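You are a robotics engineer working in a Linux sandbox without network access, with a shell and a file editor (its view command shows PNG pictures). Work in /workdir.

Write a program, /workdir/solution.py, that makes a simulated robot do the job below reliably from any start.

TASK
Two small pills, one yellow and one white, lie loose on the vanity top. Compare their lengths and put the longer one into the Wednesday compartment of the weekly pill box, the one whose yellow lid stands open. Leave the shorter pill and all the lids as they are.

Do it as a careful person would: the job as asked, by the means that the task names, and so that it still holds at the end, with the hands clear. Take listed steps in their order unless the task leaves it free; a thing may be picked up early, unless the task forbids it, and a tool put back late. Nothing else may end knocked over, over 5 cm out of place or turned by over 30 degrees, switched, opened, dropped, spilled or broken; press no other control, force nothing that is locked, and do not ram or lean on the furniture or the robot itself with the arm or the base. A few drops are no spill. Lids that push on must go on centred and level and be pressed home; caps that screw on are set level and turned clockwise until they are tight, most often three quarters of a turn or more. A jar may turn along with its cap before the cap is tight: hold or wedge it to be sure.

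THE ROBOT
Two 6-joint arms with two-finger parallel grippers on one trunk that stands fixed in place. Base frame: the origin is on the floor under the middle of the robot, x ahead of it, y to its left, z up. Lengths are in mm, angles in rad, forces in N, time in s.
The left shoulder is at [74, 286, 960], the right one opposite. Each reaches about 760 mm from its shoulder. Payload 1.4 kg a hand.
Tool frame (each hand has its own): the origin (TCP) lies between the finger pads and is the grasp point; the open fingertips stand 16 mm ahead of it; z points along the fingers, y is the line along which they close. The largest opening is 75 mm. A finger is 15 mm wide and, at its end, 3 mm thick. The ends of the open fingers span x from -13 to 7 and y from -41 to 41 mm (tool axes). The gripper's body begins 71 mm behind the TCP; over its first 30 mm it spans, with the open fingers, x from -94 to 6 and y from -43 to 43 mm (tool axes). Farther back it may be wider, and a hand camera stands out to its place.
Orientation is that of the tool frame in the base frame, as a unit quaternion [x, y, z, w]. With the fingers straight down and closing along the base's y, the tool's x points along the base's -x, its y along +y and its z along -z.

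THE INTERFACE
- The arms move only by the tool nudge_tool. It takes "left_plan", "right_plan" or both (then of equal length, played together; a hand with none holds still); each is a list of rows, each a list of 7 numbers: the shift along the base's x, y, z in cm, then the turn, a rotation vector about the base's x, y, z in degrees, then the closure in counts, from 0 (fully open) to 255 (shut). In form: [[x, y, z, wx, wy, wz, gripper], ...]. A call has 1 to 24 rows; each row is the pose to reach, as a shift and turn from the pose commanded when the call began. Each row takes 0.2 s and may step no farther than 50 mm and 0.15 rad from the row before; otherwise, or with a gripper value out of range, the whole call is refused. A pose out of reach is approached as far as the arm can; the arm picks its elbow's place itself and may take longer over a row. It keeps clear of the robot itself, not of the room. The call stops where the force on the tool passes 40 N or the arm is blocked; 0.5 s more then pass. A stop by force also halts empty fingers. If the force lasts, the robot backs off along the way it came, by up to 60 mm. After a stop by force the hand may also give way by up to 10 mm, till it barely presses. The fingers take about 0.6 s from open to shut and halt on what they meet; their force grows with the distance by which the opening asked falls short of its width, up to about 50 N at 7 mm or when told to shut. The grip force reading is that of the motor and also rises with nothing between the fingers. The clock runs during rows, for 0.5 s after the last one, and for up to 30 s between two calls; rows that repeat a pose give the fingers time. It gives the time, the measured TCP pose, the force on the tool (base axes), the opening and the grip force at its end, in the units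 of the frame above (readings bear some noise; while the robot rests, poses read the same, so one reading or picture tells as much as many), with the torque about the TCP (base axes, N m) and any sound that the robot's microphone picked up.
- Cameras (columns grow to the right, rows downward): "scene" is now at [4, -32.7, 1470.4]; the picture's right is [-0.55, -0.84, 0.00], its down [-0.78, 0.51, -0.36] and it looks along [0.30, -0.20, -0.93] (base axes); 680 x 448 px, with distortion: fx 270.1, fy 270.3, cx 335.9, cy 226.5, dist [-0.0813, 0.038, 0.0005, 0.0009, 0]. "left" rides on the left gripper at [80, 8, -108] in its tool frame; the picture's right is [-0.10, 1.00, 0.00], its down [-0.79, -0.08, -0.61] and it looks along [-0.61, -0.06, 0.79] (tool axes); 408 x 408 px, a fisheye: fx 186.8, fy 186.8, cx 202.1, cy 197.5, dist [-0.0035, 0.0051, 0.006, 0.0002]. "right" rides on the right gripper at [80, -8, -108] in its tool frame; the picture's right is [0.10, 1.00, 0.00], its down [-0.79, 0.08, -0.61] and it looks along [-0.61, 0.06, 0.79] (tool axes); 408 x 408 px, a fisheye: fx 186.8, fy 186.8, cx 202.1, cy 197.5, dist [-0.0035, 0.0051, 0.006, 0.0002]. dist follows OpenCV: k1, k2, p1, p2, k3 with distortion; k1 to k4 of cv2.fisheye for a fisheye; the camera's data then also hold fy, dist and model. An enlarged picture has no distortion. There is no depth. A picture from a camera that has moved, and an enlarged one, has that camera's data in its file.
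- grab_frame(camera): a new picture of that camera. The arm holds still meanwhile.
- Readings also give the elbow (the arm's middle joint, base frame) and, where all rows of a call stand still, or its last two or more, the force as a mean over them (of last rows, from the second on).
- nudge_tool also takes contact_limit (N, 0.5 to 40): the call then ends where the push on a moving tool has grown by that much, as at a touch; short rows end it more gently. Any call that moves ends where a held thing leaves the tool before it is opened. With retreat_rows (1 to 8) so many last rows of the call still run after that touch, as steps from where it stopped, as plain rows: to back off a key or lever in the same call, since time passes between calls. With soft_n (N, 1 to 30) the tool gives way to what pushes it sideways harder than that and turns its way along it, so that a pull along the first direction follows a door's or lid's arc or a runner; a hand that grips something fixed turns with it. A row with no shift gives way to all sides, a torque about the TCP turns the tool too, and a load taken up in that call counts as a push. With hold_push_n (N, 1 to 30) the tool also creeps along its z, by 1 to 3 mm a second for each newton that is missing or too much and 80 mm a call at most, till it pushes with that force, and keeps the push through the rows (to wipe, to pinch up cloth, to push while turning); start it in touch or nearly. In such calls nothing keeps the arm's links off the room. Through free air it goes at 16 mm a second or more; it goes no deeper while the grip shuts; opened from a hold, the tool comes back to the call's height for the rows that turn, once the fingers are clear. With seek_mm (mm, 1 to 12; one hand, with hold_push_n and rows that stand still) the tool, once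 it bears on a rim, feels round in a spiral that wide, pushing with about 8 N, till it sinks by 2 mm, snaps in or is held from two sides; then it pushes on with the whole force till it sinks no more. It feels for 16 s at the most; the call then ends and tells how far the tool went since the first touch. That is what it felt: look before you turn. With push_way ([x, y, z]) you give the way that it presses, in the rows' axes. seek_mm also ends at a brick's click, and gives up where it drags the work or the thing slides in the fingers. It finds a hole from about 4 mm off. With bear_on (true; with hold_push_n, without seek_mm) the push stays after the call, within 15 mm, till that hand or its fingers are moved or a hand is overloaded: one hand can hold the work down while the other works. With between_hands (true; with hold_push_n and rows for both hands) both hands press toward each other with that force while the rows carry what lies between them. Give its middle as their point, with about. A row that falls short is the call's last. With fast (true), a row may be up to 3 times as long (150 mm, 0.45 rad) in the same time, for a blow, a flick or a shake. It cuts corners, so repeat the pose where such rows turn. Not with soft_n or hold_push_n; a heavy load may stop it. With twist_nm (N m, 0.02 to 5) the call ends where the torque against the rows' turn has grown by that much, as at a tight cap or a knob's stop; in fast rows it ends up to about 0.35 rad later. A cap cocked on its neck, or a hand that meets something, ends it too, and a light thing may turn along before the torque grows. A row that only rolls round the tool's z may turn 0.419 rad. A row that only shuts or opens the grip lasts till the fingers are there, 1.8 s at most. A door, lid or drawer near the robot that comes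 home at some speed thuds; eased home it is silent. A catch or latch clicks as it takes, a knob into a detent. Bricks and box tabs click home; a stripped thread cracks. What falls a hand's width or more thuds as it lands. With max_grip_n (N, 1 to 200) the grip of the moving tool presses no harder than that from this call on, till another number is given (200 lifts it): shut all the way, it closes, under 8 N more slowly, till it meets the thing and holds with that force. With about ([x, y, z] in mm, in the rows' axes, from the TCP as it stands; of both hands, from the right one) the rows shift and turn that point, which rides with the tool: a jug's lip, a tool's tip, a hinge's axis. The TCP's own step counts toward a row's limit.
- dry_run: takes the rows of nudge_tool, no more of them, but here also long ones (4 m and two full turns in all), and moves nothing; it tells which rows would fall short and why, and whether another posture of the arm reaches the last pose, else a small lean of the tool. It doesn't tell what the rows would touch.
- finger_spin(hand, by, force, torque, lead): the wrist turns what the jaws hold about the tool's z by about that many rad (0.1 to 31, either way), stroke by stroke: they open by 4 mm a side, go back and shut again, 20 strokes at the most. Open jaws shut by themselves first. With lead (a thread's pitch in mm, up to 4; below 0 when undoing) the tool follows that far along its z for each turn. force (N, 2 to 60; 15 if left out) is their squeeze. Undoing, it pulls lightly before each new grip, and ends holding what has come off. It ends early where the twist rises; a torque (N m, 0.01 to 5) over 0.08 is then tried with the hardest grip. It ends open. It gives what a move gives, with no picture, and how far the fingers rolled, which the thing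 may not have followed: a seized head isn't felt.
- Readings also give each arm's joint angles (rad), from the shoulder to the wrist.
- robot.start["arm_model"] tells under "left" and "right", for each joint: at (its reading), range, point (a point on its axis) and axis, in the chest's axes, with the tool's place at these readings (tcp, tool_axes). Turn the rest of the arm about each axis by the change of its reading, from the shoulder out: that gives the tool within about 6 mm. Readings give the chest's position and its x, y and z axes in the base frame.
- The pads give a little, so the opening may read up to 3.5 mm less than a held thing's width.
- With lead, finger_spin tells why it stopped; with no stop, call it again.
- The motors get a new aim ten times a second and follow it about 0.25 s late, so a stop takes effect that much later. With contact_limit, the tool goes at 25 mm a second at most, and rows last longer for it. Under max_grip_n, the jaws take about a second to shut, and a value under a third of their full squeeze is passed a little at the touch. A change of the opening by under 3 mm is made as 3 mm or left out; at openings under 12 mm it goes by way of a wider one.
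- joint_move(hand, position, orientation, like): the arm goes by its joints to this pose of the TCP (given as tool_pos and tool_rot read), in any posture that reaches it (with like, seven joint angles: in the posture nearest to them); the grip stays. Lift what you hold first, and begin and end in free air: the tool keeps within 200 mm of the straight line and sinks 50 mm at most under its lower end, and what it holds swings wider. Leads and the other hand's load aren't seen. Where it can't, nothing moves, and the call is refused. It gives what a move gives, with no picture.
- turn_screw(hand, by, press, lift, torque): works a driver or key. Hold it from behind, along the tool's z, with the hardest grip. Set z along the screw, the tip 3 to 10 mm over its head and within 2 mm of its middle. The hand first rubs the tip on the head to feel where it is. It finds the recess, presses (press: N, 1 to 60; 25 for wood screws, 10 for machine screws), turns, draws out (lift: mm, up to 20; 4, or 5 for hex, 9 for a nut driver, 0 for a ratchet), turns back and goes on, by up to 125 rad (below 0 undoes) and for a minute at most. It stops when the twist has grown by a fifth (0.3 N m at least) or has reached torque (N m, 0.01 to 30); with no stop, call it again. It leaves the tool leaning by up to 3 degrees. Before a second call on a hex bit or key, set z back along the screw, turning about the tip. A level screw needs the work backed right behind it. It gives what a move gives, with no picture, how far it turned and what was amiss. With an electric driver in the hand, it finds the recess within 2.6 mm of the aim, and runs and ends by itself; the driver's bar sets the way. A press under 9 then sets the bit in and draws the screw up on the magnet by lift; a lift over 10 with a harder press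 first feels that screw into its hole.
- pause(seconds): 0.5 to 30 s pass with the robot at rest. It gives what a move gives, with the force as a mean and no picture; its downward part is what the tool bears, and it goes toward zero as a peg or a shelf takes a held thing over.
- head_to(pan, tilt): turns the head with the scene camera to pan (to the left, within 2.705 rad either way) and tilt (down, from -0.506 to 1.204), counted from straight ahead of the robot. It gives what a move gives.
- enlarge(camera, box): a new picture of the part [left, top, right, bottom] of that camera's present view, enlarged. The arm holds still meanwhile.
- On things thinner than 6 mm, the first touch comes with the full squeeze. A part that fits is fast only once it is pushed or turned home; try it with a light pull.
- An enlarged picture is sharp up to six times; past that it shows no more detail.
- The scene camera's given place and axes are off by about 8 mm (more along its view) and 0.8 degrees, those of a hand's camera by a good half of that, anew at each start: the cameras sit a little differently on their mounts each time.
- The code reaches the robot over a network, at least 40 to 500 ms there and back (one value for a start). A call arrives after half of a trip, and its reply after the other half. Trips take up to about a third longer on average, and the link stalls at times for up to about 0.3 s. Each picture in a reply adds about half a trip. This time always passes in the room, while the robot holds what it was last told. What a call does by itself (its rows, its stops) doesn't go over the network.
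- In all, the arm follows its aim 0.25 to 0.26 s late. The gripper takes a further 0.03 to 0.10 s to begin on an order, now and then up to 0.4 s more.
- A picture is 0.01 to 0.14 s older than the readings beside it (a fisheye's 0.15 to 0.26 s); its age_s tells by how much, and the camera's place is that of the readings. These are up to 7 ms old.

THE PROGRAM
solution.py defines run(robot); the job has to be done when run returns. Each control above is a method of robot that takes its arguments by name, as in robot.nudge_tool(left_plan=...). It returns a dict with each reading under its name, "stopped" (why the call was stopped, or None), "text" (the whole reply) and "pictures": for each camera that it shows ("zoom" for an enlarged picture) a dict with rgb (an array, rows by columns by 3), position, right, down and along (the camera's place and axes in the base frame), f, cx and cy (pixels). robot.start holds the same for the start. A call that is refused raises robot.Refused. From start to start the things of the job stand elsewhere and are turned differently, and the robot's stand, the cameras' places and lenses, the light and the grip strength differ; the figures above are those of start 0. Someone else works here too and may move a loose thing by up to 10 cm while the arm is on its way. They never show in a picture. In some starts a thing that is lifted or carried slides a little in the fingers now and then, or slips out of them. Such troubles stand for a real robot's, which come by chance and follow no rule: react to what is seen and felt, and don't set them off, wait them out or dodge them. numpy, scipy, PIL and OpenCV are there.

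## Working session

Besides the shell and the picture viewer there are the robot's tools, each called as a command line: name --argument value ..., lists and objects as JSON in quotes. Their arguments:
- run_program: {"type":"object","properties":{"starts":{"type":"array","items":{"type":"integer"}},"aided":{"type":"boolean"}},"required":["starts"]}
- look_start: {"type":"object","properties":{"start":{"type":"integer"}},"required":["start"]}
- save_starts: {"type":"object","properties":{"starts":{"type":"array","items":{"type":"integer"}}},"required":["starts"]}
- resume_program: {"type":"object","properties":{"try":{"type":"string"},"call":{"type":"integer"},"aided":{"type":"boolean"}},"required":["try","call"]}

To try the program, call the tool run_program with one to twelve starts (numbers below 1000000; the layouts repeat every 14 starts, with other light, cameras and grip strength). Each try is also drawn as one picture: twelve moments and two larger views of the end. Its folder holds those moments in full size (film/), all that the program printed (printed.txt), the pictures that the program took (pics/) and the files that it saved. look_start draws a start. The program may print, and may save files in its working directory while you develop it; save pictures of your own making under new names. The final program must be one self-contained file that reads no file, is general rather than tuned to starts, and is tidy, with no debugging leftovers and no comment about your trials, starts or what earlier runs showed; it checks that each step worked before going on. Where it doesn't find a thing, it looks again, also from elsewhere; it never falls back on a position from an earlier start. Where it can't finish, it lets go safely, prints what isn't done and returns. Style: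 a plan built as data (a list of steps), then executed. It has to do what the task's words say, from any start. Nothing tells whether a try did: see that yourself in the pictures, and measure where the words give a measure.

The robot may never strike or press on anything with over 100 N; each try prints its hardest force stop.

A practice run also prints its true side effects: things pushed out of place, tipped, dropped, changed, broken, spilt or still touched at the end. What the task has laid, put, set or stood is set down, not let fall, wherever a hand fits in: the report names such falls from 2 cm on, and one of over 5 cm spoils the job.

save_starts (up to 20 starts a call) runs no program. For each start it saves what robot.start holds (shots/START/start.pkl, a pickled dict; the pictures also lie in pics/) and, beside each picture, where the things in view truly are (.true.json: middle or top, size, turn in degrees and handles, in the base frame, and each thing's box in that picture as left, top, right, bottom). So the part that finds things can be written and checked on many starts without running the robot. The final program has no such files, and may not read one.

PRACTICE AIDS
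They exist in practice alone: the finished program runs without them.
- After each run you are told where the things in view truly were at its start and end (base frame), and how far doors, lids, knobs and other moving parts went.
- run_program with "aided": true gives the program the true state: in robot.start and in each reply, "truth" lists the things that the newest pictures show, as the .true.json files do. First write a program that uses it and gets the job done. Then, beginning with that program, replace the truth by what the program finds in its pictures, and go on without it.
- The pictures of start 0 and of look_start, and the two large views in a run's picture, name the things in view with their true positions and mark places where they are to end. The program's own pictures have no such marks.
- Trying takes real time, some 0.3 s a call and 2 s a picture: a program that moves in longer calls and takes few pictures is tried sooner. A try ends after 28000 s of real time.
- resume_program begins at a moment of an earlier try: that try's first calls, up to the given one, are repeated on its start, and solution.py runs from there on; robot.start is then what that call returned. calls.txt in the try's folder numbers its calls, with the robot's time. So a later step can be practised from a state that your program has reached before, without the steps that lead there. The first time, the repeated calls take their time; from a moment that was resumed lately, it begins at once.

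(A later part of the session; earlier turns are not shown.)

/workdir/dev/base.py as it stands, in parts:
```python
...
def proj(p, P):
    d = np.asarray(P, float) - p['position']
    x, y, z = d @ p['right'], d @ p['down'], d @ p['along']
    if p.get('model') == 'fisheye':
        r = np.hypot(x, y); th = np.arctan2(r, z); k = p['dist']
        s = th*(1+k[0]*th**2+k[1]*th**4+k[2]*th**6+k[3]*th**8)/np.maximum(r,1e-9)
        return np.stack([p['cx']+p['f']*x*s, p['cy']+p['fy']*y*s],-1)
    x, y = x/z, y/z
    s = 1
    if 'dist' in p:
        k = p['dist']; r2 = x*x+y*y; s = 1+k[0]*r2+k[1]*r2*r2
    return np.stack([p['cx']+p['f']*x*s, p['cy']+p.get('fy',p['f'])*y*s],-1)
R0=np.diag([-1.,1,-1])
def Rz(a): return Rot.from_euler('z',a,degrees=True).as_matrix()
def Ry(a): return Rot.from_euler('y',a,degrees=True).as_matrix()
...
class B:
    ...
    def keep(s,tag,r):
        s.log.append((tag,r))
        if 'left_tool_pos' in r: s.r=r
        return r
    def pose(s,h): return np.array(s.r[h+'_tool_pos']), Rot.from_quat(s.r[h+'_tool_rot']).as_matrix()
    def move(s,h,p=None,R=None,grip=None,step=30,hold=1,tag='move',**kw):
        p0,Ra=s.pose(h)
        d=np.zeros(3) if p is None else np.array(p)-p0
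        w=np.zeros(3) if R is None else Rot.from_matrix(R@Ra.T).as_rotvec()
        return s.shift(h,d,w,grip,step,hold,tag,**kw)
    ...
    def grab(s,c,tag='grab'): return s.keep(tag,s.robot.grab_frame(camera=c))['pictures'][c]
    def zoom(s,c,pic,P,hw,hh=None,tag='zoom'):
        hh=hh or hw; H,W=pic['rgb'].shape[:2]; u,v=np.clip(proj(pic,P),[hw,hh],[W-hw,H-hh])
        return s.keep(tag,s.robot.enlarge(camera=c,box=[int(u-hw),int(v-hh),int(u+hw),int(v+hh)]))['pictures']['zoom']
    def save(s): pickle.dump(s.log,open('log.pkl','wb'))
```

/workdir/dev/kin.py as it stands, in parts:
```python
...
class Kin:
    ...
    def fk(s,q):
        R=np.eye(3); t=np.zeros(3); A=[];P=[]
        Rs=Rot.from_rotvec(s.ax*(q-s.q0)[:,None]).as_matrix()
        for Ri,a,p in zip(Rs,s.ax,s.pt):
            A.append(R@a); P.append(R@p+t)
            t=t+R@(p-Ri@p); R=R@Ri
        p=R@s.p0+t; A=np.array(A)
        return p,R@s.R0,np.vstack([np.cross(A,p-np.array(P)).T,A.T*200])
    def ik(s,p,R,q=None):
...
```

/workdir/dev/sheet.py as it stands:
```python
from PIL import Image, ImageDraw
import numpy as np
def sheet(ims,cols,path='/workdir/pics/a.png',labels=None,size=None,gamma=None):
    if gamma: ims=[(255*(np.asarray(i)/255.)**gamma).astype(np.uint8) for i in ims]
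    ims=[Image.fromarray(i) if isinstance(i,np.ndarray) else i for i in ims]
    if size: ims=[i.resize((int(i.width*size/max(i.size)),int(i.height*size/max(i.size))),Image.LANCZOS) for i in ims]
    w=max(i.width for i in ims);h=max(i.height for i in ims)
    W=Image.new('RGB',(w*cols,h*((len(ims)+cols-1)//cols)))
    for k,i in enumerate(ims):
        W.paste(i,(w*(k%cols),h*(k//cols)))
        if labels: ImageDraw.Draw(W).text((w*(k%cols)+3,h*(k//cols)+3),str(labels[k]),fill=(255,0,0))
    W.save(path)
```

```bash
cd /workdir; cat > dev/align.py <<'EOF'
from base import *
RES=0.5; X0,Y0=240,-400; NX,NY=1000,1600
def grid(x0,y0,nx,ny,res=RES,z=800):
    X,Y=np.meshgrid(x0+res*np.arange(nx),y0+res*np.arange(ny),indexing='ij')
    return np.dstack([X,Y,np.full_like(X,z,dtype=float)])
def warp(pic,G):
    uv=proj(pic,G).astype(np.float32); H,W=pic['rgb'].shape[:2]
    ok=(uv[...,0]>1)&(uv[...,0]<W-2)&(uv[...,1]>1)&(uv[...,1]<H-2)&((G-pic['position'])@pic['along']>0)
    return cv2.remap(pic['rgb'].astype(np.float32),uv[...,0],uv[...,1],cv2.INTER_LINEAR),ok
def blur(a,s): return cv2.GaussianBlur(a,(0,0),s)
def feat(rgb,ok,mode,s1=1.5,s2=7):
    L=np.log(rgb+4)
    lum=L.mean(2); 
    c=L[...,0]-L[...,2]; g=L[...,0]-L[...,1]
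    m=ok&(lum>np.percentile(lum[ok],70)-0.8)
    m&=(np.abs(c-np.median(c[m]))<0.35)&(np.abs(g-np.median(g[m]))<0.12)
    m=cv2.erode(m.astype(np.uint8),np.ones((7,7))).astype(np.float32)
    f={'lum':lum,'b':L[...,2],'c':c,'mix':L[...,2]-0.7*L[...,0]}[mode]
    d=(blur(f*m,s1)/(blur(m,s1)+1e-4)-blur(f*m,s2)/(blur(m,s2)+1e-4))*m
    d=d/np.sqrt(blur(d*d,10)/(blur(m,10)+1e-4)+1e-6)
    return d.astype(np.float32),m
def make_map(tiles,mode,**kw):
    G=grid(X0,Y0,NX,NY); acc=np.zeros((NX,NY,3),np.float32); w=np.zeros((NX,NY),np.float32); F=w.copy()
    for t in tiles:
        im,ok=warp(t,G); f,m=feat(im,ok,mode,**kw)
        acc+=im*ok[...,None]; w+=ok; F+=f
    return acc/np.maximum(w,1)[...,None],F/np.maximum(w,1)
def locate(pic,F,mode,steps=(60,10,4),verbose=False,**kw):
    pic=dict(pic)
    for S in steps:
        c=pic['position']+pic['along']*(800-pic['position'][2])/pic['along'][2]
        c=0.7*c+0.3*pic['position']
        i0=int((c[0]-X0)/RES)-200; j0=int((c[1]-Y0)/RES)-200
        G=grid(X0+i0*RES,Y0+j0*RES,400,400)
        im,ok=warp(pic,G); f,m=feat(im,ok,mode,**kw)
        P=[];U=[];sc=[];h=28
        Fp=np.pad(F,400)
        for i in range(h,400-h,24):
            for j in range(h,400-h,24):
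                if m[i-h:i+h+1,j-h:j+h+1].mean()<0.8: continue
                a,b=i0+i+400,j0+j+400
                r=cv2.matchTemplate(Fp[a-h-S:a+h+S+1,b-h-S:b+h+S+1],f[i-h:i+h+1,j-h:j+h+1],cv2.TM_CCOEFF_NORMED)
                y,x=np.unravel_index(r.argmax(),r.shape)
                if not(0<y<2*S and 0<x<2*S): continue
                sub=lambda l,c,r:0.5*(l-r)/(l-2*c+r-1e-9)
                d=np.array([y-S+sub(*r[y-1:y+2,x]),x-S+sub(*r[y,x-1:x+2]),0])*RES
                P.append(G[i,j]+d);U.append(proj(pic,G[i,j]));sc.append(r.max())
        P=np.array(P);U=np.array(U)
        K=np.array([[pic['f'],0,pic['cx']],[0,pic['f'],pic['cy']],[0,0,1]])
        ok,rv,tv,inl=cv2.solvePnPRansac(P,U,K,None,reprojectionError=4 if S>20 else 1.5,iterationsCount=500,flags=cv2.SOLVEPNP_AP3P)
        inl=inl.ravel()
        Rc=np.array([pic['right'],pic['down'],pic['along']])
        rv,tv=cv2.solvePnPRefineLM(P[inl],U[inl],K,None,cv2.Rodrigues(Rc)[0],(-Rc@pic['position']).reshape(3,1))
        Rc=cv2.Rodrigues(rv)[0]; pic.update(position=(-Rc.T@tv).ravel(),right=Rc[0],down=Rc[1],along=Rc[2])
        res=np.linalg.norm(proj(pic,P[inl])-U[inl],axis=1)
        info=(len(P),len(inl),round(float(np.median(sc)),2),round(float(np.sqrt((res**2).mean())),2))
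        if verbose: print(S,info)
    return pic,info
EOF
python3 - <<'EOF'
import sys; sys.path.insert(0,'dev')
from align import *
from sheet import *
import time
np.set_printoptions(linewidth=200,suppress=True)
log=pickle.load(open('runs/009_start2/log.pkl','rb'))
tiles=[r['pictures']['zoom'] for t,r in log if t=='tile']
V=[]
for t,r in log:
    if 'right_tool_pos' in r: p=np.array(r['right_tool_pos']);R=Rot.from_quat(r['right_tool_rot']).as_matrix()
    if t=='view': V.append((r['pictures']['zoom'],p,R))
for mode in('lum','b','c','mix'):
    M,F=make_map(tiles,mode)
    print(mode,[locate(V[i][0],F,mode)[1] for i in (0,1,2,30)])
M,F=make_map(tiles,'mix')
cv2.imwrite('pics/b.png',cv2.resize(M[::-1,::-1,::-1],None,fx=0.6,fy=0.6))
t0=time.time()
for i,(pic,p,R) in enumerate(V):
    n,info=locate(pic,F,'mix')
    A=np.array([pic[k] for k in('right','down','along')]);Bm=np.array([n[k] for k in('right','down','along')])
    D=Bm.T@A
    tip=p+R@[7,0,16]; tt=n['position']+D@(tip-pic['position'])
    if i<3 or i%2==0 or i>38: print(i,tip.round(1),'true-read',(tt-tip).round(1),Rot.from_matrix(D).as_rotvec(degrees=True).round(1),info)
print(time.time()-t0)
EOF
```

```text
lum [(202, 191, 0.82, 0.3), (145, 144, 0.88, 0.39), (111, 110, 0.87, 0.44), (19, 11, 0.65, 1.6)]
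b [(204, 202, 0.87, 0.27), (145, 144, 0.92, 0.34), (112, 106, 0.91, 0.35), (16, 13, 0.81, 1.89)]
c [(205, 205, 0.92, 0.28), (146, 146, 0.96, 0.31), (111, 111, 0.96, 0.29), (15, 10, 0.81, 1.71)]
mix [(205, 204, 0.92, 0.29), (146, 143, 0.95, 0.36), (111, 111, 0.95, 0.29), (13, 11, 0.87, 1.69)]
0 [ 439.6 -191.5  909.5] true-read [ 16.7 -20.1  -0.9] [-3.1  0.5  6.4] (205, 204, 0.92, 0.29)
1 [ 441.8 -190.1  860.7] true-read [ 17.1 -20.6  -0.7] [-3.   0.6  6.5] (146, 143, 0.95, 0.36)
2 [ 438.5 -190.8  830.3] true-read [ 17.3 -21.3  -0.6] [-2.8  0.7  6.5] (111, 111, 0.95, 0.29)
4 [ 438.4 -190.8  830. ] true-read [ 17.4 -21.3  -0.6] [-2.8  0.7  6.5] (113, 113, 0.95, 0.3)
6 [ 438.6 -190.8  827.8] true-read [ 17.4 -20.9  -0.8] [-2.8  0.7  6.6] (108, 108, 0.95, 0.31)
8 [ 442.3 -190.2  827.2] true-read [ 17.2 -20.4  -0.9] [-2.8  0.7  6.6] (108, 108, 0.96, 0.28)
10 [ 442.1 -189.7  827.1] true-read [ 17.2 -20.9  -1.1] [-2.8  0.7  6.5] (108, 108, 0.95, 0.29)
12 [ 433.6 -192.1  820.3] true-read [ 17.3 -21.3  -1.6] [-2.7  0.8  6.5] (96, 96, 0.95, 0.34)
14 [ 432.7 -189.3  820.2] true-read [ 17.4 -21.3  -1.4] [-2.7  0.8  6.5] (98, 95, 0.95, 0.32)
16 [ 432.1 -187.9  820.3] true-read [ 17.2 -21.   -1.2] [-2.7  0.8  6.6] (98, 98, 0.94, 0.31)
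18 [ 432.8 -189.3  820.2] true-read [ 17.4 -20.8  -1.5] [1.9 0.9 6. ] (17, 15, 0.88, 1.57)
20 [ 433.6 -189.9  816.5] true-read [ 17.  -19.3  -1. ] [-2.7  0.7  6.8] (95, 95, 0.94, 0.34)
22 [ 436.8 -189.2  815.3] true-read [ 17.4 -19.3  -0.5] [-2.8  0.6  6.7] (94, 94, 0.95, 0.32)
24 [ 437.2 -189.   812.2] true-read [ 17.6 -20.6  -0.5] [2. 1. 6.] (14, 13, 0.85, 1.74)
26 [ 437.1 -188.8  806.6] true-read [ 17.  -19.7  -0.6] [-2.8  0.6  6.7] (81, 81, 0.95, 0.33)
28 [ 438.1 -188.6  800.7] true-read [ 17.3 -20.1  -0.2] [1.7 1.2 6. ] (17, 10, 0.79, 1.61)
30 [ 438.2 -188.8  800.3] true-read [ 17.4 -20.    0.6] [1.9 1.1 5.9] (13, 11, 0.87, 1.69)
32 [ 438.2 -188.8  799.8] true-read [ 17.3 -20.1   0.6] [1.9 0.9 5.9] (17, 13, 0.86, 1.76)
34 [ 438.2 -188.8  800.1] true-read [ 17.3 -20.    0.5] [1.9 1.  6.2] (14, 11, 0.86, 1.46)
36 [ 438.2 -188.9  800.5] true-read [ 17.3 -19.8  -0.3] [1.7 1.1 6.4] (15, 9, 0.78, 1.6)
38 [ 438.1 -188.8  800.9] true-read [ 17.5 -20.1  -0.7] [1.9 0.7 6. ] (19, 12, 0.85, 1.54)
39 [ 430.6 -191.   823.5] true-read [ 17.  -19.6  -1.5] [-2.7  0.8  6.8] (102, 102, 0.95, 0.32)
40 [ 437.2 -188.4  800.6] true-read [ 18.6 -19.9  -1.4] [-2.8  0.3  6.6] (72, 62, 0.95, 0.31)
41 [ 435.8 -189.9  801.1] true-read [ 17.5 -20.   -0.4] [1.7 1.2 6.2] (12, 8, 0.82, 1.47)
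42 [ 431.7 -191.2  822.8] true-read [ 16.9 -20.   -1.4] [-2.7  0.8  6.7] (100, 100, 0.95, 0.31)
8.957656860351562[ WARN:0@9.611] global loadsave.cpp:1063 imwrite_ Unsupported depth image for selected encoder is fallbacked to CV_8U.
```

```bash
cd /workdir; cat dev/base.py dev/kin.py > solution.py; cat >> solution.py <<'EOF'
np.set_printoptions(linewidth=200,suppress=True)
def run(robot):
    b=B(robot)
    b.move('left',[230,400,1000]); b.move('right',[230,-420,1000])
    b.keep('head',robot.head_to(pan=-0.05,tilt=0.98))
    sc=b.grab('scene','scene')
    for x in (370,600):
        for y in (150,-170):
            b.zoom('scene',sc,[x,y,800],68,45,tag='tile')
    T={}
    for t,r in b.log:
        for o in r.get('truth',[]): T[o['name']]=o
    w=np.array(T['Wednesday well']['top'])
    b.zoom('scene',sc,T['pill box']['centre'],48,32,tag='boxzoom')
    h='right'
    k=Kin(robot.start['arm_model'][h],np.array(robot.start['chest position']))
    u,v=202,190
    def shot(hw=90,tag='view',dv=0): b.keep(tag,robot.enlarge(camera=h,box=[u-hw,v+dv-hw,u+hw,v+dv+hw]))
    R=Rz(25)@Ry(-12)@R0
    b.move(h,w+[0,0,140],R); shot(70,'cal')
    b.move(h,w+[45,20,100],R); shot(); shot(50,dv=-30); 
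    b.move(h,w+[0,0,100],R,grip=215,hold=3); shot(70,'cal'); shot(34,'cal')
    def q(): return k.ik(*b.pose(h),np.array(b.r[h+'_joint angles'])[k.use])
    rec=[]
    def cmd(dqs):
        q0=q(); p0,Ra,_=k.fk(q0); rows=[]
        for dq in dqs:
            p,Rb,_=k.fk(q0+dq); rows.append([*((p-p0)/10),*Rot.from_matrix(Rb@Ra.T).as_rotvec(degrees=True),215])
        b.keep('fine',robot.nudge_tool(right_plan=[[float(x) for x in r] for r in rows]))
        rec.append((dqs[-1],q()-q0,len(dqs))); return q()-q0
    s=np.array([1,-1,-1,1,1,1.])
    for size,n in ((2,30),(4,16),(8,10),(20,5)):
        for sign in (1,-1):
            for i in range(n): cmd([s*sign*size/1000])
    for rows in (1,4,12):
        for sign in (1,-1,1,-1): cmd([s*sign*0.05*(i+1)/rows for i in range(rows)])
    pickle.dump(rec,open('rec.pkl','wb'))
    b.save()
EOF
```

```text
(no output)
```

run_program --starts '[8]' --aided true

```text
start 8: the program ran to its end; ended at 140 s after 151 calls; force stops 0; side effects: none; picture: runs/010_start8/film.png
truly, at the start (base frame, mm): fish oil capsule middle [387.0, -9.0, 803.0], turned 33.0 degrees; Wednesday well top [485.0, -89.0, 802.0], turned -98.0 degrees; Sunday lid middle [469.0, -192.0, 824.0], turned to -0.0 degrees (shut 0.0, open 125.0); Saturday lid middle [473.0, -166.0, 824.0], turned to -0.0 degrees (shut 0.0, open 125.0); Friday lid middle [476.0, -140.0, 824.0], turned to -0.0 degrees (shut 0.0, open 125.0); Thursday lid middle [480.0, -115.0, 824.0], turned to -0.0 degrees (shut 0.0, open 125.0); pill box middle [481.0, -115.0, 811.0], turned -98.0 degrees; Tuesday lid middle [487.0, -63.0, 824.0], turned to -0.0 degrees (shut 0.0, open 125.0); Wednesday lid middle [517.0, -94.0, 842.0], turned to 120.0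 degrees (shut 0.0, open 125.0); Monday lid middle [491.0, -37.0, 824.0], turned to -0.0 degrees (shut 0.0, open 125.0); nail brush middle [640.0, -253.0, 817.0], turned -79.0 degrees; sponge middle [626.0, -3.0, 816.0]; toothbrush middle [685.0, -165.0, 808.0], turned 8.0 degrees; toothbrush middle [683.0, -125.0, 808.0], turned -5.0 degrees
truly, at the end (base frame, mm): fish oil capsule middle [387.0, -9.0, 803.0], turned 33.0 degrees; Wednesday well top [485.0, -89.0, 802.0], turned -98.0 degrees; Wednesday lid middle [517.0, -94.0, 842.0], turned to 120.0 degrees (shut 0.0, open 125.0); Tuesday lid middle [487.0, -63.0, 824.0], turned to -0.0 degrees (shut 0.0, open 125.0); Thursday lid middle [480.0, -115.0, 824.0], turned to -0.0 degrees (shut 0.0, open 125.0); Monday lid middle [491.0, -37.0, 824.0], turned to -0.0 degrees (shut 0.0, open 125.0); Friday lid middle [476.0, -140.0, 824.0], turned to -0.0 degrees (shut 0.0, open 125.0); pill box middle [481.0, -115.0, 811.0], turned -98.0 degrees; Saturday lid middle [473.0, -166.0, 824.0], turned to -0.0 degrees (shut 0.0, open 125.0); vitamin tablet middle [411.0, -96.0, 802.0], turned -87.0 degrees; Sunday lid middle [469.0, -192.0, 824.0], turned to -0.0 degrees (shut 0.0, open 125.0); sponge middle [626.0, -3.0, 816.0]; toothbrush middle [683.0, -125.0, 808.0], turned -5.0 degrees; toothbrush middle [685.0, -165.0, 808.0], turned 8.0 degrees; nail brush middle [640.0, -253.0, 817.0], turned -79.0 degrees; plastic cup middle [776.0, -5.0, 850.0], turned -87.0 degrees
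truly, parts that move: Sunday lid turns from 0 (shut) to 125 (open) degrees: -0 at the start, -0 to -0 on the way, -0 at the end; Saturday lid turns from 0 (shut) to 125 (open) degrees: -0 at the start, -0 to -0 on the way, -0 at the end; Friday lid turns from 0 (shut) to 125 (open) degrees: -0 at the start, -0 to -0 on the way, -0 at the end; Thursday lid turns from 0 (shut) to 125 (open) degrees: -0 at the start, -0 to -0 on the way, -0 at the end; Tuesday lid turns from 0 (shut) to 125 (open) degrees: -0 at the start, -0 to -0 on the way, -0 at the end; Wednesday lid turns from 0 (shut) to 125 (open) degrees: 120 at the start, 120 to 120 on the way, 120 at the end; Monday lid turns from 0 (shut) to 125 (open) degrees: -0 at the start, -0 to -0 on the way, -0 at the end; grooming drawer slides from 0 (shut) to 380 (open) mm: 0 at the start, 0 to 0 on the way, 0 at the end
move left 3.0 d [-23.  300.4 -13.8] -> [226.5, 397.4, 998.2] F [-2.5, -2.0, -1.8] gap 75.0 0.1 None
move right 5.6 d [ -57.4 -252.6  -13.1] -> [226.2, -420.0, 999.4] F [-0.8, 2.2, -1.8] gap 75.0 0.0 None
move right 11.9 d [258.8 330.9 -57.4] -> [490.8, -92.3, 947.3] F [2.0, -0.2, 1.0] gap 75.0 0.1 None
move right 13.1 d [ 39.2  23.3 -45.3] -> [510.1, -80.3, 917.1] F [-1.9, -1.9, -1.8] gap 75.0 0.0 None
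    ['right hand out of reach, approached as far as the arm can: row 2 (row 2: joint 4 at its end (1 is at the shoulder); short by 9.0 mm and 0.0 rad)']
move right 15.2 d [-25.1  -8.7 -15.1] -> [485.4, -87.9, 897.6] F [4.7, 2.0, 0.4] gap 11.8 0.0 None
```

```bash
cd /workdir; python3 -c "import matplotlib; print(matplotlib.__version__)"; python3 - <<'EOF'
import pickle,glob,numpy as np
np.set_printoptions(linewidth=250,suppress=True)
rec=pickle.load(open(sorted(glob.glob('runs/*/rec.pkl'))[-1],'rb'))
c=np.array([r[0] for r in rec]);m=np.array([r[1] for r in rec])
lag=np.cumsum(c-m,0)*1000
for j in range(6):
    print('j',j+1)
    for a,b in ((0,60),(60,92),(92,122),(122,134)): print('  ',' '.join('%d'%round(x) for x in lag[a:b,j]))
EOF
```

```text
j 1
   1 -1 -4 -3 -3 -2 -5 -4 -3 0 -2 -2 0 -3 -2 -3 -3 -5 -4 -3 -3 -3 0 -3 -2 -1 -1 -3 -1 0 -2 -4 -5 -7 -8 -6 -7 -9 -10 -10 -10 -12 -12 -12 -10 -10 -11 -12 -14 -15 -17 -12 -12 -11 -13 -13 -10 -12 -12 -14
   -10 -8 -7 -2 -3 -2 -2 -2 0 -3 -1 -4 -4 -6 -4 -2 -7 -9 -11 -12 -9 -11 -12 -12 -15 -12 -14 -12 -11 -12 -12 -14
   -10 -3 -6 -8 -2 -4 -5 -4 -3 -7 -11 -16 -16 -13 -15 -15 -16 -16 -12 -14 -1 -6 -3 -3 -3 -15 -11 -13 -14 -13
   -4 -16 -6 -12 -1 -10 -3 -9 -3 -8 1 -11
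j 2
   -1 -1 -6 -6 -7 -11 -4 -6 -5 -7 -11 -10 -12 -4 -5 -9 -10 -11 -10 -5 -5 -11 -10 0 -2 -3 -5 1 -5 -3 3 7 8 9 12 15 17 17 20 19 16 15 18 17 20 19 13 15 17 16 20 21 24 25 25 17 12 13 15 18
   12 12 3 1 -1 -7 -9 -14 -9 -12 -17 -19 -19 -12 -18 -7 -3 1 5 9 9 13 14 17 9 14 15 15 9 9 11 9
   -2 -11 -16 -16 -20 -20 -22 -17 -26 -32 -18 -7 -3 2 -1 8 3 3 7 12 -5 -13 -31 -29 -29 -10 -12 -7 -6 -16
   -50 3 -25 19 -11 16 -9 24 4 42 9 43
j 3
   -5 -7 0 6 2 12 4 2 -4 6 19 15 14 1 0 3 5 7 8 2 -2 3 8 -8 -7 -4 0 -6 -1 -8 -13 -15 6 8 4 0 0 5 -3 4 12 13 12 11 0 2 12 12 -2 5 5 1 -1 -2 2 6 15 19 18 -1
   0 5 23 16 9 14 17 19 11 4 20 20 26 21 26 14 11 20 23 18 15 17 17 2 20 19 18 16 21 16 14 21
   33 32 24 19 29 19 27 23 32 52 24 26 34 27 30 29 29 42 26 29 22 6 39 34 38 58 61 58 46 68
   64 37 20 21 24 20 6 8 -17 -40 -19 -23
j 4
   4 4 0 -4 -2 -10 -2 0 1 -7 -16 -12 -11 2 2 -5 -8 -9 -11 -1 2 -5 -5 6 4 -1 -4 7 4 8 8 10 -6 -4 -3 -1 -1 -5 0 -6 -9 -8 -8 -6 -3 -4 -9 -6 0 -8 -7 -3 0 4 2 -2 -14 -17 -12 0
   -4 -5 -15 -10 -4 -11 -14 -15 -3 -4 -12 -11 -15 -11 -18 -4 -6 -11 -12 -7 -12 -9 -8 2 -12 -12 -8 -8 -13 -10 -8 -13
   -18 -21 -14 -10 -12 -10 -14 -6 -20 -29 -8 -13 -21 -18 -16 -17 -21 -25 -16 -14 -15 -2 -21 -15 -13 -29 -33 -31 -22 -36
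   -37 -12 -17 -12 -15 -14 -3 -10 4 20 4 7
j 5
   4 1 2 2 2 4 -1 1 1 4 7 3 5 -1 1 2 4 -1 2 -1 3 0 4 -3 1 3 4 2 3 4 3 0 -1 -4 -5 -2 -6 -7 -8 -9 -10 -9 -11 -14 -11 -12 -10 -13 -15 -17 -20 -9 -12 -12 -14 -12 -9 -13 -15 -18
   -13 -11 -8 -2 -1 -1 -1 0 4 0 3 -3 0 -5 -1 4 -8 -10 -12 -14 -9 -12 -13 -18 -17 -15 -21 -14 -15 -14 -15 -19
   -13 -4 -4 -6 2 -5 -7 -1 -1 -7 -12 -13 -21 -17 -17 -18 -19 -19 -15 -20 -3 -7 -5 -1 -1 -15 -17 -16 -19 -21
   -7 -14 -6 -14 4 -16 4 -8 3 -3 9 -4
j 6
   1 1 -1 -7 -7 -5 -5 -4 -3 0 -2 -6 -6 -6 -4 -5 -5 0 -1 -7 -5 -5 -2 1 2 2 3 -6 -4 -1 -3 -5 -6 -8 -11 -12 -11 -13 -13 -14 -6 -11 -12 -13 -12 -12 -9 -10 -13 -14 -15 -16 -14 -13 -15 -10 -10 -14 -14 -15
   -11 -8 -4 1 0 -3 -4 -2 2 -4 -3 -1 0 -6 -5 -1 -7 -10 -12 -16 -9 -11 -13 -14 -12 -12 -16 -7 -11 -7 -9 -11
   -5 1 -3 -9 -2 -4 -1 2 -2 -7 -13 -11 -16 -11 -14 -11 -15 -10 -11 -9 -4 0 3 2 0 -13 -6 -8 -15 -12
   -5 -13 -9 -12 0 -15 -9 -18 -8 -11 -7 -19Traceback (most recent call last):
  File "<string>", line 1, in <module>
    import matplotlib; print(matplotlib.__version__)
    ^^^^^^^^^^^^^^^^^
ModuleNotFoundError: No module named 'matplotlib'
```

```bash
cd /workdir; python3 - <<'EOF'
import pickle,glob,numpy as np
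np.set_printoptions(linewidth=250,suppress=True)
rec=pickle.load(open('runs/010_start8/rec.pkl','rb'))
log=pickle.load(open('runs/010_start8/log.pkl','rb'))
R=[r for t,r in log if 'right_joint angles' in r][-len(rec)-1:]
q=np.array([r['right_joint angles'] for r in R])[:,[0,1,3,4,5,6]]
print(q[0])
c=np.array([r[0] for r in rec]);m=np.diff(q,axis=0)
for j in range(6):
    print('j',j+1,'moves')
    for a,b in ((0,60),(60,92),(92,122),(122,134)): print('  ',' '.join('%d'%round(x*1000) for x in m[a:b,j]))
EOF
```

```text
[0.463 0.85  0.934 1.159 1.576 0.021]
j 1 moves
   1 4 3 4 1 0 6 1 0 0 4 3 -1 5 0 3 2 5 0 0 4 2 0 3 2 2 1 4 -2 4 0 0 -2 0 -2 -3 0 0 -2 -2 -2 0 -3 -2 -3 -2 -2 0 0 -2 0 -7 -1 -2 0 -4 -3 0 -4 0
   0 4 2 0 3 4 3 5 2 7 2 7 3 6 3 2 0 -2 0 -3 -7 -2 -5 -2 -4 -5 -2 -7 -5 -3 -4 -2
   6 0 10 11 1 11 9 7 7 12 -5 -2 -7 -12 -6 -8 -7 -7 -13 -7 7 27 15 21 19 -8 -23 -19 -18 -22
   42 -37 38 -43 40 -42 44 -44 44 -46 40 -36
j 2 moves
   -2 0 2 -2 0 0 -8 0 0 0 -2 0 -2 -9 -1 0 0 -2 0 -9 0 0 0 -10 0 0 0 -9 0 -2 -5 0 0 0 0 0 0 0 2 0 5 3 0 0 4 2 8 0 0 2 -2 2 0 0 2 9 7 0 0 0
   1 -1 0 0 0 0 0 0 -9 0 0 -5 0 -11 0 -16 2 -2 2 -2 6 1 2 0 11 1 4 2 8 9 2 3
   4 -2 -2 -7 -7 -3 -9 -9 -1 -4 -2 -5 2 7 7 0 14 5 9 0 0 -14 -5 -20 -19 2 17 18 21 28
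   -18 2 -24 8 -24 24 -26 18 -28 10 -17 15
j 3 moves
   0 -2 -7 -9 0 -8 7 0 -2 -12 -9 -2 0 9 0 0 -5 -4 -7 5 0 0 -12 11 -4 -5 -7 5 0 0 11 0 -18 2 3 6 1 0 6 0 -7 1 2 5 9 0 -7 0 16 0 0 3 6 1 0 0 -8 0 1 21
   -3 -12 -16 0 0 -5 -9 -5 3 0 -16 -1 -18 2 -5 10 4 -4 0 9 7 0 3 21 -10 0 5 9 0 3 7 -1
   -18 -5 0 -5 -14 -6 -10 -10 -16 -23 28 9 5 9 10 9 3 2 16 10 -17 0 -49 -19 -26 0 21 22 28 2
   -45 69 -26 42 -45 52 -35 49 -30 77 -73 56
j 4 moves
   0 3 4 7 2 7 -7 1 4 10 7 0 0 -8 0 5 7 3 6 -9 2 3 7 -9 6 6 6 -9 0 0 -3 0 10 -4 -3 -2 -1 0 -6 0 2 -3 0 -6 -1 -2 3 -5 -7 2 0 -5 -4 -7 -2 2 9 0 -5 -14
   5 10 9 0 2 7 9 5 -9 7 10 0 14 0 7 -10 0 0 -2 -10 1 -5 -5 -14 7 -2 -7 -7 0 -3 -5 0
   10 11 0 7 7 10 7 5 21 14 -23 -5 -5 -5 -16 -5 -2 -7 -12 -12 21 7 34 16 21 -5 -19 -20 -29 -7
   52 -70 51 -51 49 -50 36 -42 39 -68 66 -54
j 5 moves
   0 4 0 3 4 0 6 0 0 0 0 6 0 7 0 0 0 8 0 2 0 4 0 8 -1 0 0 3 0 4 0 0 -2 0 0 -4 0 0 -1 1 -3 -4 0 0 -3 0 -5 1 0 0 0 -14 2 0 0 -5 -4 0 0 0
   0 4 -2 0 2 5 4 3 0 9 2 8 0 9 0 0 5 0 0 -3 -9 0 -3 0 -6 -5 2 -11 -3 -5 -4 0
   4 -2 7 12 0 14 9 3 7 14 -1 -7 -2 -12 -7 -7 -7 -7 -11 -7 4 24 19 16 19 -5 -17 -23 -16 -17
   35 -41 39 -40 31 -31 33 -38 38 -44 37 -35
j 6 moves
   2 1 4 7 3 0 0 2 0 0 4 7 0 1 2 2 2 0 1 7 2 0 0 2 0 2 0 10 0 0 0 0 0 0 -2 -1 -2 0 -2 0 -9 0 0 -1 -2 -2 -7 0 0 0 0 -2 -3 -2 0 -7 -2 0 -1 -2
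   0 0 0 2 3 7 5 2 0 11 3 2 3 11 2 1 -1 0 0 -2 -11 -1 -2 -2 -9 -1 -4 -10 0 -9 -2 -2
   2 2 12 14 2 10 6 3 12 14 -3 -9 -5 -11 -3 -14 -4 -12 -7 -10 15 16 18 20 21 -8 -23 -21 -12 -25
   42 -40 46 -46 37 -35 45 -42 42 -49 48 -39
```

```bash
cd /workdir; cat dev/base.py dev/kin.py > solution.py; cat >> solution.py <<'EOF'
np.set_printoptions(linewidth=200,suppress=True)
def run(robot):
    b=B(robot)
    h='right'
    k=Kin(robot.start['arm_model'][h],np.array(robot.start['chest position']))
    pc,Rc=b.pose(h); S={'p':pc,'R':Rc}
    def send(qs):
        rows=[]
        for q in qs:
            p,R,_=k.fk(q); rows.append([*((p-S['p'])/10),*Rot.from_matrix(R@S['R'].T).as_rotvec(degrees=True),200])
        r=b.keep('fine',robot.nudge_tool(right_plan=[[float(x) for x in r] for r in rows])); S.update(p=p,R=R,q=qs[-1])
        return np.array(r[h+'_joint angles'])[k.use]
    b.move('left',[230,400,1000])
    R=Rz(25)@Ry(-12)@R0; P=np.array([450,-130,900.])
    q0=k.ik(pc,Rc); q1=k.ik(P,R)
    qm=send([q0+(q1-q0)*f for f in np.linspace(0.1,1,10)])
    rng=np.random.default_rng(0)
    band=np.array([5,13,10,9,7,6])/1000
    rec={}
    def dith(A,n,rep):
        return [band*A*(1-i/n)*(-1)**i for i in range(n) for _ in range(rep)]
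    modes={'plain':None,'slow':None,'lead':None,'leadslow':None,'d1.5x20':dith(1.5,20,1),'d3x20':dith(3,20,1),'d2x10x2':dith(2,10,2),'d2x10':dith(2,10,1),'d1.3x10x2':dith(1.3,10,2)}
    for name,d in modes.items():
        E=[];Q=[]
        for i in range(14):
            qt=k.ik(P+rng.uniform(-8,8,3),R,q1); a=S['q']
            if name=='plain': qs=[qt,qt]
            elif name=='slow': qs=[a+(qt-a)*f for f in np.linspace(0.1,1,10)]+[qt]
            elif name.startswith('lead'):
                lead=band*np.sign(qt-qm)*(np.abs(qt-qm)>0.002)
                qs=[qt+lead]*2 if name=='lead' else [qm+lead+(qt-qm)*f for f in np.linspace(0,1,8)]+[qt+lead]
            else: qs=[qt]+[qt+x for x in d]+[qt]
            qm=send(qs); E.append(b.pose(h)[0]-k.fk(qt)[0]); Q.append((qm-qt)*1000)
        E=np.array(E);Q=np.array(Q); rec[name]=(E,Q)
        print(name,'mean',E.mean(0).round(1),'std',E.std(0).round(2),'| q',Q.mean(0).round(0),Q.std(0).round(1))
    pickle.dump(rec,open('rec.pkl','wb'))
    b.save()
EOF
```

```text
(no output)
```

run_program --starts '[8,13]' --aided true

```text
start 8: the program crashed; ended at 179 s after 73 calls; force stops 0; side effects: none; picture: runs/011_start8/film.png
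truly, at the start (base frame, mm): fish oil capsule middle [387.0, -9.0, 803.0], turned 33.0 degrees; Wednesday well top [485.0, -89.0, 802.0], turned -98.0 degrees; Sunday lid middle [469.0, -192.0, 824.0], turned to -0.0 degrees (shut 0.0, open 125.0); Saturday lid middle [473.0, -166.0, 824.0], turned to -0.0 degrees (shut 0.0, open 125.0); Friday lid middle [476.0, -140.0, 824.0], turned to -0.0 degrees (shut 0.0, open 125.0); Thursday lid middle [480.0, -115.0, 824.0], turned to -0.0 degrees (shut 0.0, open 125.0); pill box middle [481.0, -115.0, 811.0], turned -98.0 degrees; Tuesday lid middle [487.0, -63.0, 824.0], turned to -0.0 degrees (shut 0.0, open 125.0); Wednesday lid middle [517.0, -94.0, 842.0], turned to 120.0 degrees (shut 0.0, open 125.0); Monday lid middle [491.0, -37.0, 824.0], turned to -0.0 degrees (shut 0.0, open 125.0); nail brush middle [640.0, -253.0, 817.0], turned -79.0 degrees; sponge middle [626.0, -3.0, 816.0]; toothbrush middle [685.0, -165.0, 808.0], turned 8.0 degrees; toothbrush middle [683.0, -125.0, 808.0], turned -5.0 degrees
truly, at the end (base frame, mm): fish oil capsule middle [387.0, -9.0, 803.0], turned 33.0 degrees; Wednesday well top [485.0, -89.0, 802.0], turned -98.0 degrees; Friday lid middle [476.0, -140.0, 824.0], turned to -0.0 degrees (shut 0.0, open 125.0); Thursday lid middle [480.0, -115.0, 824.0], turned to -0.0 degrees (shut 0.0, open 125.0); Saturday lid middle [473.0, -166.0, 824.0], turned to -0.0 degrees (shut 0.0, open 125.0); Sunday lid middle [469.0, -192.0, 824.0], turned to -0.0 degrees (shut 0.0, open 125.0); Wednesday lid middle [517.0, -94.0, 842.0], turned to 120.0 degrees (shut 0.0, open 125.0); pill box middle [481.0, -115.0, 811.0], turned -98.0 degrees; vitamin tablet middle [411.0, -96.0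, 802.0], turned -87.0 degrees; Tuesday lid middle [487.0, -63.0, 824.0], turned to -0.0 degrees (shut 0.0, open 125.0); Monday lid middle [491.0, -37.0, 824.0], turned to -0.0 degrees (shut 0.0, open 125.0); sponge middle [626.0, -3.0, 816.0]; nail brush middle [640.0, -253.0, 817.0], turned -79.0 degrees; toothbrush middle [683.0, -125.0, 808.0], turned -5.0 degrees; toothbrush middle [685.0, -165.0, 808.0], turned 8.0 degrees; dental drawer middle [543.0, -348.0, 650.0], slid to 0.0 (shut 0.0, open 380.0)
truly, parts that move: Sunday lid turns from 0 (shut) to 125 (open) degrees: -0 at the start, -0 to -0 on the way, -0 at the end; Saturday lid turns from 0 (shut) to 125 (open) degrees: -0 at the start, -0 to -0 on the way, -0 at the end; Friday lid turns from 0 (shut) to 125 (open) degrees: -0 at the start, -0 to -0 on the way, -0 at the end; Thursday lid turns from 0 (shut) to 125 (open) degrees: -0 at the start, -0 to -0 on the way, -0 at the end; Tuesday lid turns from 0 (shut) to 125 (open) degrees: -0 at the start, -0 to -0 on the way, -0 at the end; Wednesday lid turns from 0 (shut) to 125 (open) degrees: 120 at the start, 120 to 120 on the way, 120 at the end; Monday lid turns from 0 (shut) to 125 (open) degrees: -0 at the start, -0 to -0 on the way, -0 at the end; dental drawer slides from 0 (shut) to 380 (open) mm: 0 at the start, 0 to 0 on the way, 0 at the end
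move left 3.0 d [-23.  300.4 -13.8] -> [226.5, 397.4, 998.2] F [-2.5, -2.0, -1.8] gap 75.0 0.1 None
plain mean [-0.8 -0.1 -2.6] std [1.34 1.75 4.57] | q [ 0.  7. -0.  2.  0.  3.] [ 4.4 12.9  7.6  3.9  2.   3.7]
slow mean [-0.9 -0.1 -1.5] std [1.26 1.47 3.02] | q [ 1.  2.  3. -1.  0.  3.] [4.  9.7 6.5 4.  2.3 4.4]
lead mean [-0.5 -0.7 -0.7] std [1.1  1.34 1.92] | q [-1. -2.  5. -3. -0. -1.] [2.7 4.2 7.9 7.6 2.8 2.3]
leadslow mean [-0.6  0.1 -0.8] std [1.01 0.75 1.  ] | q [ 1.  1.  1.  0. -0.  1.] [1.7 4.  6.3 3.3 2.3 3.2]
d1.5x20 mean [-0.  -0.2 -0.8] std [0.95 0.61 1.22] | q [-0.  1.  1. -1. -0. -1.] [0.9 2.7 4.2 2.5 1.2 2.4]
Traceback (most recent call last):
  File "solution.py", line 105, in run
    qm=send(qs); E.append(b.pose(h)[0]-k.fk(qt)[0]); Q.append((qm-qt)*1000)
  File "solution.py", line 83, in send
    r=b.keep('fine',robot.nudge_tool(right_plan=[[float(x) for x in r] for r in rows])); S.update(p=p,R=R,q=qs[-1])
                    ~~~~~~~~~~~~~~~~^^^^^^^^^^^^^^^^^^^^^^^^^^^^^^^^^^^^^^^^^^^^^^^^^^
Refused: row 3 steps farther than a row can; nothing moved

start 13: the program crashed; ended at 190 s after 73 calls; force stops 0; side effects: none; picture: runs/011_start13/film.png
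truly, at the start (base frame, mm): Wednesday well top [511.0, 56.0, 802.0], turned -97.0 degrees; Sunday lid middle [497.0, -47.0, 824.0], turned to -0.0 degrees (shut 0.0, open 125.0); Monday lid middle [517.0, 108.0, 824.0], turned to -0.0 degrees (shut 0.0, open 125.0); Saturday lid middle [501.0, -21.0, 824.0], turned to -0.0 degrees (shut 0.0, open 125.0); Tuesday lid middle [514.0, 82.0, 824.0], turned to -0.0 degrees (shut 0.0, open 125.0); Friday lid middle [504.0, 5.0, 824.0], turned to -0.0 degrees (shut 0.0, open 125.0); Thursday lid middle [507.0, 30.0, 824.0], turned to -0.0 degrees (shut 0.0, open 125.0); Wednesday lid middle [544.0, 52.0, 842.0], turned to 120.0 degrees (shut 0.0, open 125.0); pill box middle [508.0, 30.0, 811.0], turned -97.0 degrees
truly, at the end (base frame, mm): fish oil capsule middle [407.0, 57.0, 803.0], turned -45.0 degrees; Wednesday well top [511.0, 56.0, 802.0], turned -97.0 degrees; Sunday lid middle [497.0, -47.0, 824.0], turned to -0.0 degrees (shut 0.0, open 125.0); Saturday lid middle [501.0, -21.0, 824.0], turned to -0.0 degrees (shut 0.0, open 125.0); Friday lid middle [504.0, 5.0, 824.0], turned to -0.0 degrees (shut 0.0, open 125.0); Thursday lid middle [507.0, 30.0, 824.0], turned to -0.0 degrees (shut 0.0, open 125.0); pill box middle [508.0, 30.0, 811.0], turned -97.0 degrees; Wednesday lid middle [544.0, 52.0, 842.0], turned to 120.0 degrees (shut 0.0, open 125.0); Tuesday lid middle [514.0, 82.0, 824.0], turned to -0.0 degrees (shut 0.0, open 125.0); Monday lid middle [517.0, 108.0, 824.0], turned to -0.0 degrees (shut 0.0, open 125.0); nail brush middle [681.0, -231.0, 817.0], turned -81.0 degrees; toothbrush middle [730.0, -145.0, 808.0], turned 6.0 degrees; toothbrush middle [729.0, -105.0, 808.0], turned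 -7.0 degrees; sponge middle [677.0, 19.0, 816.0]; dental drawer middle [580.0, -323.0, 650.0], slid to 0.0 (shut 0.0, open 380.0); hairbrush middle [753.0, -344.0, 820.0], turned -1.0 degrees
truly, parts that move: Sunday lid turns from 0 (shut) to 125 (open) degrees: -0 at the start, -0 to -0 on the way, -0 at the end; Monday lid turns from 0 (shut) to 125 (open) degrees: -0 at the start, -0 to -0 on the way, -0 at the end; Saturday lid turns from 0 (shut) to 125 (open) degrees: -0 at the start, -0 to -0 on the way, -0 at the end; Tuesday lid turns from 0 (shut) to 125 (open) degrees: -0 at the start, -0 to -0 on the way, -0 at the end; Friday lid turns from 0 (shut) to 125 (open) degrees: -0 at the start, -0 to -0 on the way, -0 at the end; Thursday lid turns from 0 (shut) to 125 (open) degrees: -0 at the start, -0 to -0 on the way, -0 at the end; Wednesday lid turns from 0 (shut) to 125 (open) degrees: 120 at the start, 120 to 120 on the way, 120 at the end; dental drawer slides from 0 (shut) to 380 (open) mm: 0 at the start, 0 to 0 on the way, 0 at the end
move left 2.5 d [-49.6 216.3 -12.7] -> [229.1, 399.6, 1003.4] F [-0.4, -1.1, 1.7] gap 74.9 0.1 None
plain mean [-0.8 -0.4 -2.3] std [1.16 1.54 4.52] | q [ 1.  7. -2.  3.  2.  2.] [ 3.7 12.3  8.9  6.4  2.1  4.4]
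slow mean [-0.7 -0.4 -2. ] std [0.88 1.21 3.41] | q [0. 4. 1. 0. 2. 1.] [ 3.1 10.   7.8  5.8  1.8  4.4]
lead mean [-0.3  0.  -1.1] std [1.16 0.8  1.64] | q [-0.  2.  2. -2. -0.  0.] [1.6 5.6 4.5 6.6 2.8 2.6]
leadslow mean [-0.3  0.  -1. ] std [1.82 0.85 0.89] | q [ 0.  4. -3.  3.  1.  1.] [2.1 3.6 7.7 6.5 2.6 2.4]
d1.5x20 mean [-0.2 -0.  -0.7] std [0.34 0.39 1.1 ] | q [-0.  3. -3.  3. -1.  0.] [1.  2.7 3.  2.8 1.2 1.4]
Traceback (most recent call last):
  File "solution.py", line 105, in run
    qm=send(qs); E.append(b.pose(h)[0]-k.fk(qt)[0]); Q.append((qm-qt)*1000)
  File "solution.py", line 83, in send
    r=b.keep('fine',robot.nudge_tool(right_plan=[[float(x) for x in r] for r in rows])); S.update(p=p,R=R,q=qs[-1])
                    ~~~~~~~~~~~~~~~~^^^^^^^^^^^^^^^^^^^^^^^^^^^^^^^^^^^^^^^^^^^^^^^^^^
Refused: row 3 steps farther than a row can; nothing moved
```

```bash
cd /workdir; cat dev/base.py dev/kin.py > solution.py; cat >> solution.py <<'EOF'
import itertools
np.set_printoptions(linewidth=200,suppress=True)
def run(robot):
    b=B(robot)
    h='right'
    k=Kin(robot.start['arm_model'][h],np.array(robot.start['chest position']))
    pc,Rc=b.pose(h); S={'p':pc,'R':Rc}
    def send(qs):
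        rows=[]
        for q in qs:
            p,R,_=k.fk(q); rows.append([*((p-S['p'])/10),*Rot.from_matrix(R@S['R'].T).as_rotvec(degrees=True),200])
        r=b.keep('fine',robot.nudge_tool(right_plan=[[float(x) for x in r] for r in rows])); S.update(p=p,R=R,q=qs[-1])
        return np.array(r[h+'_joint angles'])[k.use]
    b.move('left',[230,400,1000])
    R=Rz(25)@Ry(-12)@R0; P=np.array([450,-130,880.])
    q0=k.ik(pc,Rc); q1=k.ik(P,R)
    qm=send([q0+(q1-q0)*f for f in np.linspace(0.1,1,10)])
    rng=np.random.default_rng(0)
    band=np.array([5,13,10,9,7,6])/1000
    J=k.fk(q1)[2][:3]
    sg=np.array(min(itertools.product((1,-1),repeat=6),key=lambda s:np.linalg.norm(J@(band*s))))
    print(sg,J@(band*sg))
    def dith(A,Z,n,rep=1):
        return [band*sg*a*(-1)**i for i,a in enumerate(np.linspace(A,Z,n)) for _ in range(rep)]
    modes={'1.5-0':dith(1.5,0,22),'2.2-0.3':dith(2.2,0.3,22),'1.6-0.5':dith(1.6,0.5,22),'1.2-0.3':dith(1.2,0.3,22),'1.3-0.2x2':dith(1.3,0.2,11,2),'1.6-0.3n12':dith(1.6,0.3,12)}
    for name,d in modes.items():
        E=[];Q=[]
        for i in range(14):
            qt=k.ik(P+rng.uniform(-8,8,3),R,q1)
            qm=send([qt]+[qt+x for x in d]+[qt]); E.append(b.pose(h)[0]-k.fk(qt)[0]); Q.append((qm-qt)*1000)
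        E=np.array(E);Q=np.array(Q)
        print(name,'mean',E.mean(0).round(1),'std',E.std(0).round(2),'| q',Q.mean(0).round(0),Q.std(0).round(1))
    for A in (1,1.5,2.2):
        E=[]
        for i in range(6):
            send([q1+band*sg*A*(-1)**i]); E.append(b.pose(h)[0]-P)
        print('held peaks',A,np.round(E,1).tolist())
    b.save()
EOF
```

```text
(no output)
```

run_program --starts '[12]' --aided true

```text
start 12: the program ran to its end; ended at 467 s after 104 calls; force stops 0; side effects: none; picture: runs/012_start12/film.png
truly, at the start (base frame, mm): Wednesday well top [445.0, 46.0, 802.0], turned -92.0 degrees; Tuesday lid middle [445.0, 72.0, 824.0], turned to -0.0 degrees (shut 0.0, open 125.0); Monday lid middle [446.0, 98.0, 824.0], turned to -0.0 degrees (shut 0.0, open 125.0); Thursday lid middle [443.0, 20.0, 824.0], turned to -0.0 degrees (shut 0.0, open 125.0); Friday lid middle [443.0, -6.0, 824.0], turned to -0.0 degrees (shut 0.0, open 125.0); Wednesday lid middle [478.0, 45.0, 842.0], turned to 120.0 degrees (shut 0.0, open 125.0); pill box middle [444.0, 20.0, 811.0], turned -92.0 degrees; Sunday lid middle [441.0, -58.0, 824.0], turned to -0.0 degrees (shut 0.0, open 125.0); Saturday lid middle [442.0, -32.0, 824.0], turned to -0.0 degrees (shut 0.0, open 125.0); sponge middle [652.0, 17.0, 816.0]; nail brush middle [677.0, -231.0, 817.0], turned -76.0 degrees
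truly, at the end (base frame, mm): fish oil capsule middle [426.0, -137.0, 803.0], turned -158.0 degrees; Wednesday well top [445.0, 46.0, 802.0], turned -92.0 degrees; vitamin tablet middle [441.0, -85.0, 802.0], turned -84.0 degrees; Sunday lid middle [441.0, -58.0, 824.0], turned to -0.0 degrees (shut 0.0, open 125.0); Saturday lid middle [442.0, -32.0, 824.0], turned to -0.0 degrees (shut 0.0, open 125.0); Friday lid middle [443.0, -6.0, 824.0], turned to -0.0 degrees (shut 0.0, open 125.0); Thursday lid middle [443.0, 20.0, 824.0], turned to -0.0 degrees (shut 0.0, open 125.0); pill box middle [444.0, 20.0, 811.0], turned -92.0 degrees; Wednesday lid middle [478.0, 45.0, 842.0], turned to 120.0 degrees (shut 0.0, open 125.0); Tuesday lid middle [445.0, 72.0, 824.0], turned to -0.0 degrees (shut 0.0, open 125.0); Monday lid middle [446.0, 98.0, 824.0], turned to -0.0 degrees (shut 0.0, open 125.0); nail brush middle [677.0, -231.0, 817.0], turned -76.0 degrees; sponge middle [652.0, 17.0, 816.0]; toothbrush middle [714.0, -102.0, 808.0], turned -2.0 degrees; toothbrush middle [718.0, -142.0, 808.0], turned 11.0 degrees; dental drawer middle [585.0, -331.0, 650.0], slid to 0.0 (shut 0.0, open 380.0)
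truly, parts that move: Tuesday lid turns from 0 (shut) to 125 (open) degrees: -0 at the start, -0 to -0 on the way, -0 at the end; Monday lid turns from 0 (shut) to 125 (open) degrees: -0 at the start, -0 to -0 on the way, -0 at the end; Thursday lid turns from 0 (shut) to 125 (open) degrees: -0 at the start, -0 to -0 on the way, -0 at the end; Friday lid turns from 0 (shut) to 125 (open) degrees: -0 at the start, -0 to -0 on the way, -0 at the end; Wednesday lid turns from 0 (shut) to 125 (open) degrees: 120 at the start, 120 to 120 on the way, 120 at the end; Sunday lid turns from 0 (shut) to 125 (open) degrees: -0 at the start, -0 to -0 on the way, -0 at the end; Saturday lid turns from 0 (shut) to 125 (open) degrees: -0 at the start, -0 to -0 on the way, -0 at the end; dental drawer slides from 0 (shut) to 380 (open) mm: 0 at the start, 0 to 0 on the way, 0 at the end
move left 3.3 d [-33.4 331.3 -14. ] -> [227.0, 399.6, 998.8] F [-0.9, -1.4, -1.9] gap 74.9 0.2 None
[ 1  1 -1  1  1 -1] [-0.52584978  0.53304636 -2.79261557]
1.5-0 mean [-0.4  0.1 -0.8] std [0.39 0.28 0.85] | q [ 0.  4. -4.  5. -1. -1.] [1.1 1.8 2.2 2.8 1.7 1.1]
2.2-0.3 mean [-0.5  0.1 -0.5] std [0.45 0.33 0.71] | q [-0.  4. -4.  5. -2.  0.] [1.1 1.7 2.2 1.9 1.4 1.1]
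1.6-0.5 mean [-0.5 -0.1 -1. ] std [0.73 0.57 0.69] | q [-0.  4. -3.  4. -2.  0.] [1.5 1.5 2.3 1.4 1.3 1.6]
1.2-0.3 mean [-0.2  0.  -0.5] std [0.49 0.69 0.91] | q [-0.  3. -4.  5. -2. -1.] [1.4 2.4 2.7 2.5 1.2 0.9]
1.3-0.2x2 mean [-0.4 -0.1 -0.8] std [0.49 0.39 0.86] | q [-0.  5. -6.  6. -2. -1.] [1.  1.9 2.3 1.8 1.4 1.3]
1.6-0.3n12 mean [-0.2  0.1 -0.9] std [0.71 0.48 1.13] | q [ 0.  5. -4.  4. -1. -1.] [1.4 2.3 2.2 2.4 1.6 1.6]
held peaks 1 [[0.8, -1.1, -6.3], [0.9, -1.6, -1.1], [-0.1, 0.0, 0.9], [0.4, -0.2, -1.2], [-1.0, 0.3, -1.4], [0.3, -0.4, -1.8]]
held peaks 1.5 [[-0.6, 0.2, -0.5], [-0.3, -0.3, -0.8], [0.4, 0.1, 0.9], [0.3, 0.6, -0.4], [0.2, 1.3, 1.1], [0.1, 0.9, -1.3]]
held peaks 2.2 [[0.0, 0.5, -1.4], [-0.4, 0.9, 0.6], [0.3, 0.1, -1.1], [-0.6, 1.3, -0.5], [-0.9, -0.5, -2.0], [-0.7, 1.2, 0.1]]
```

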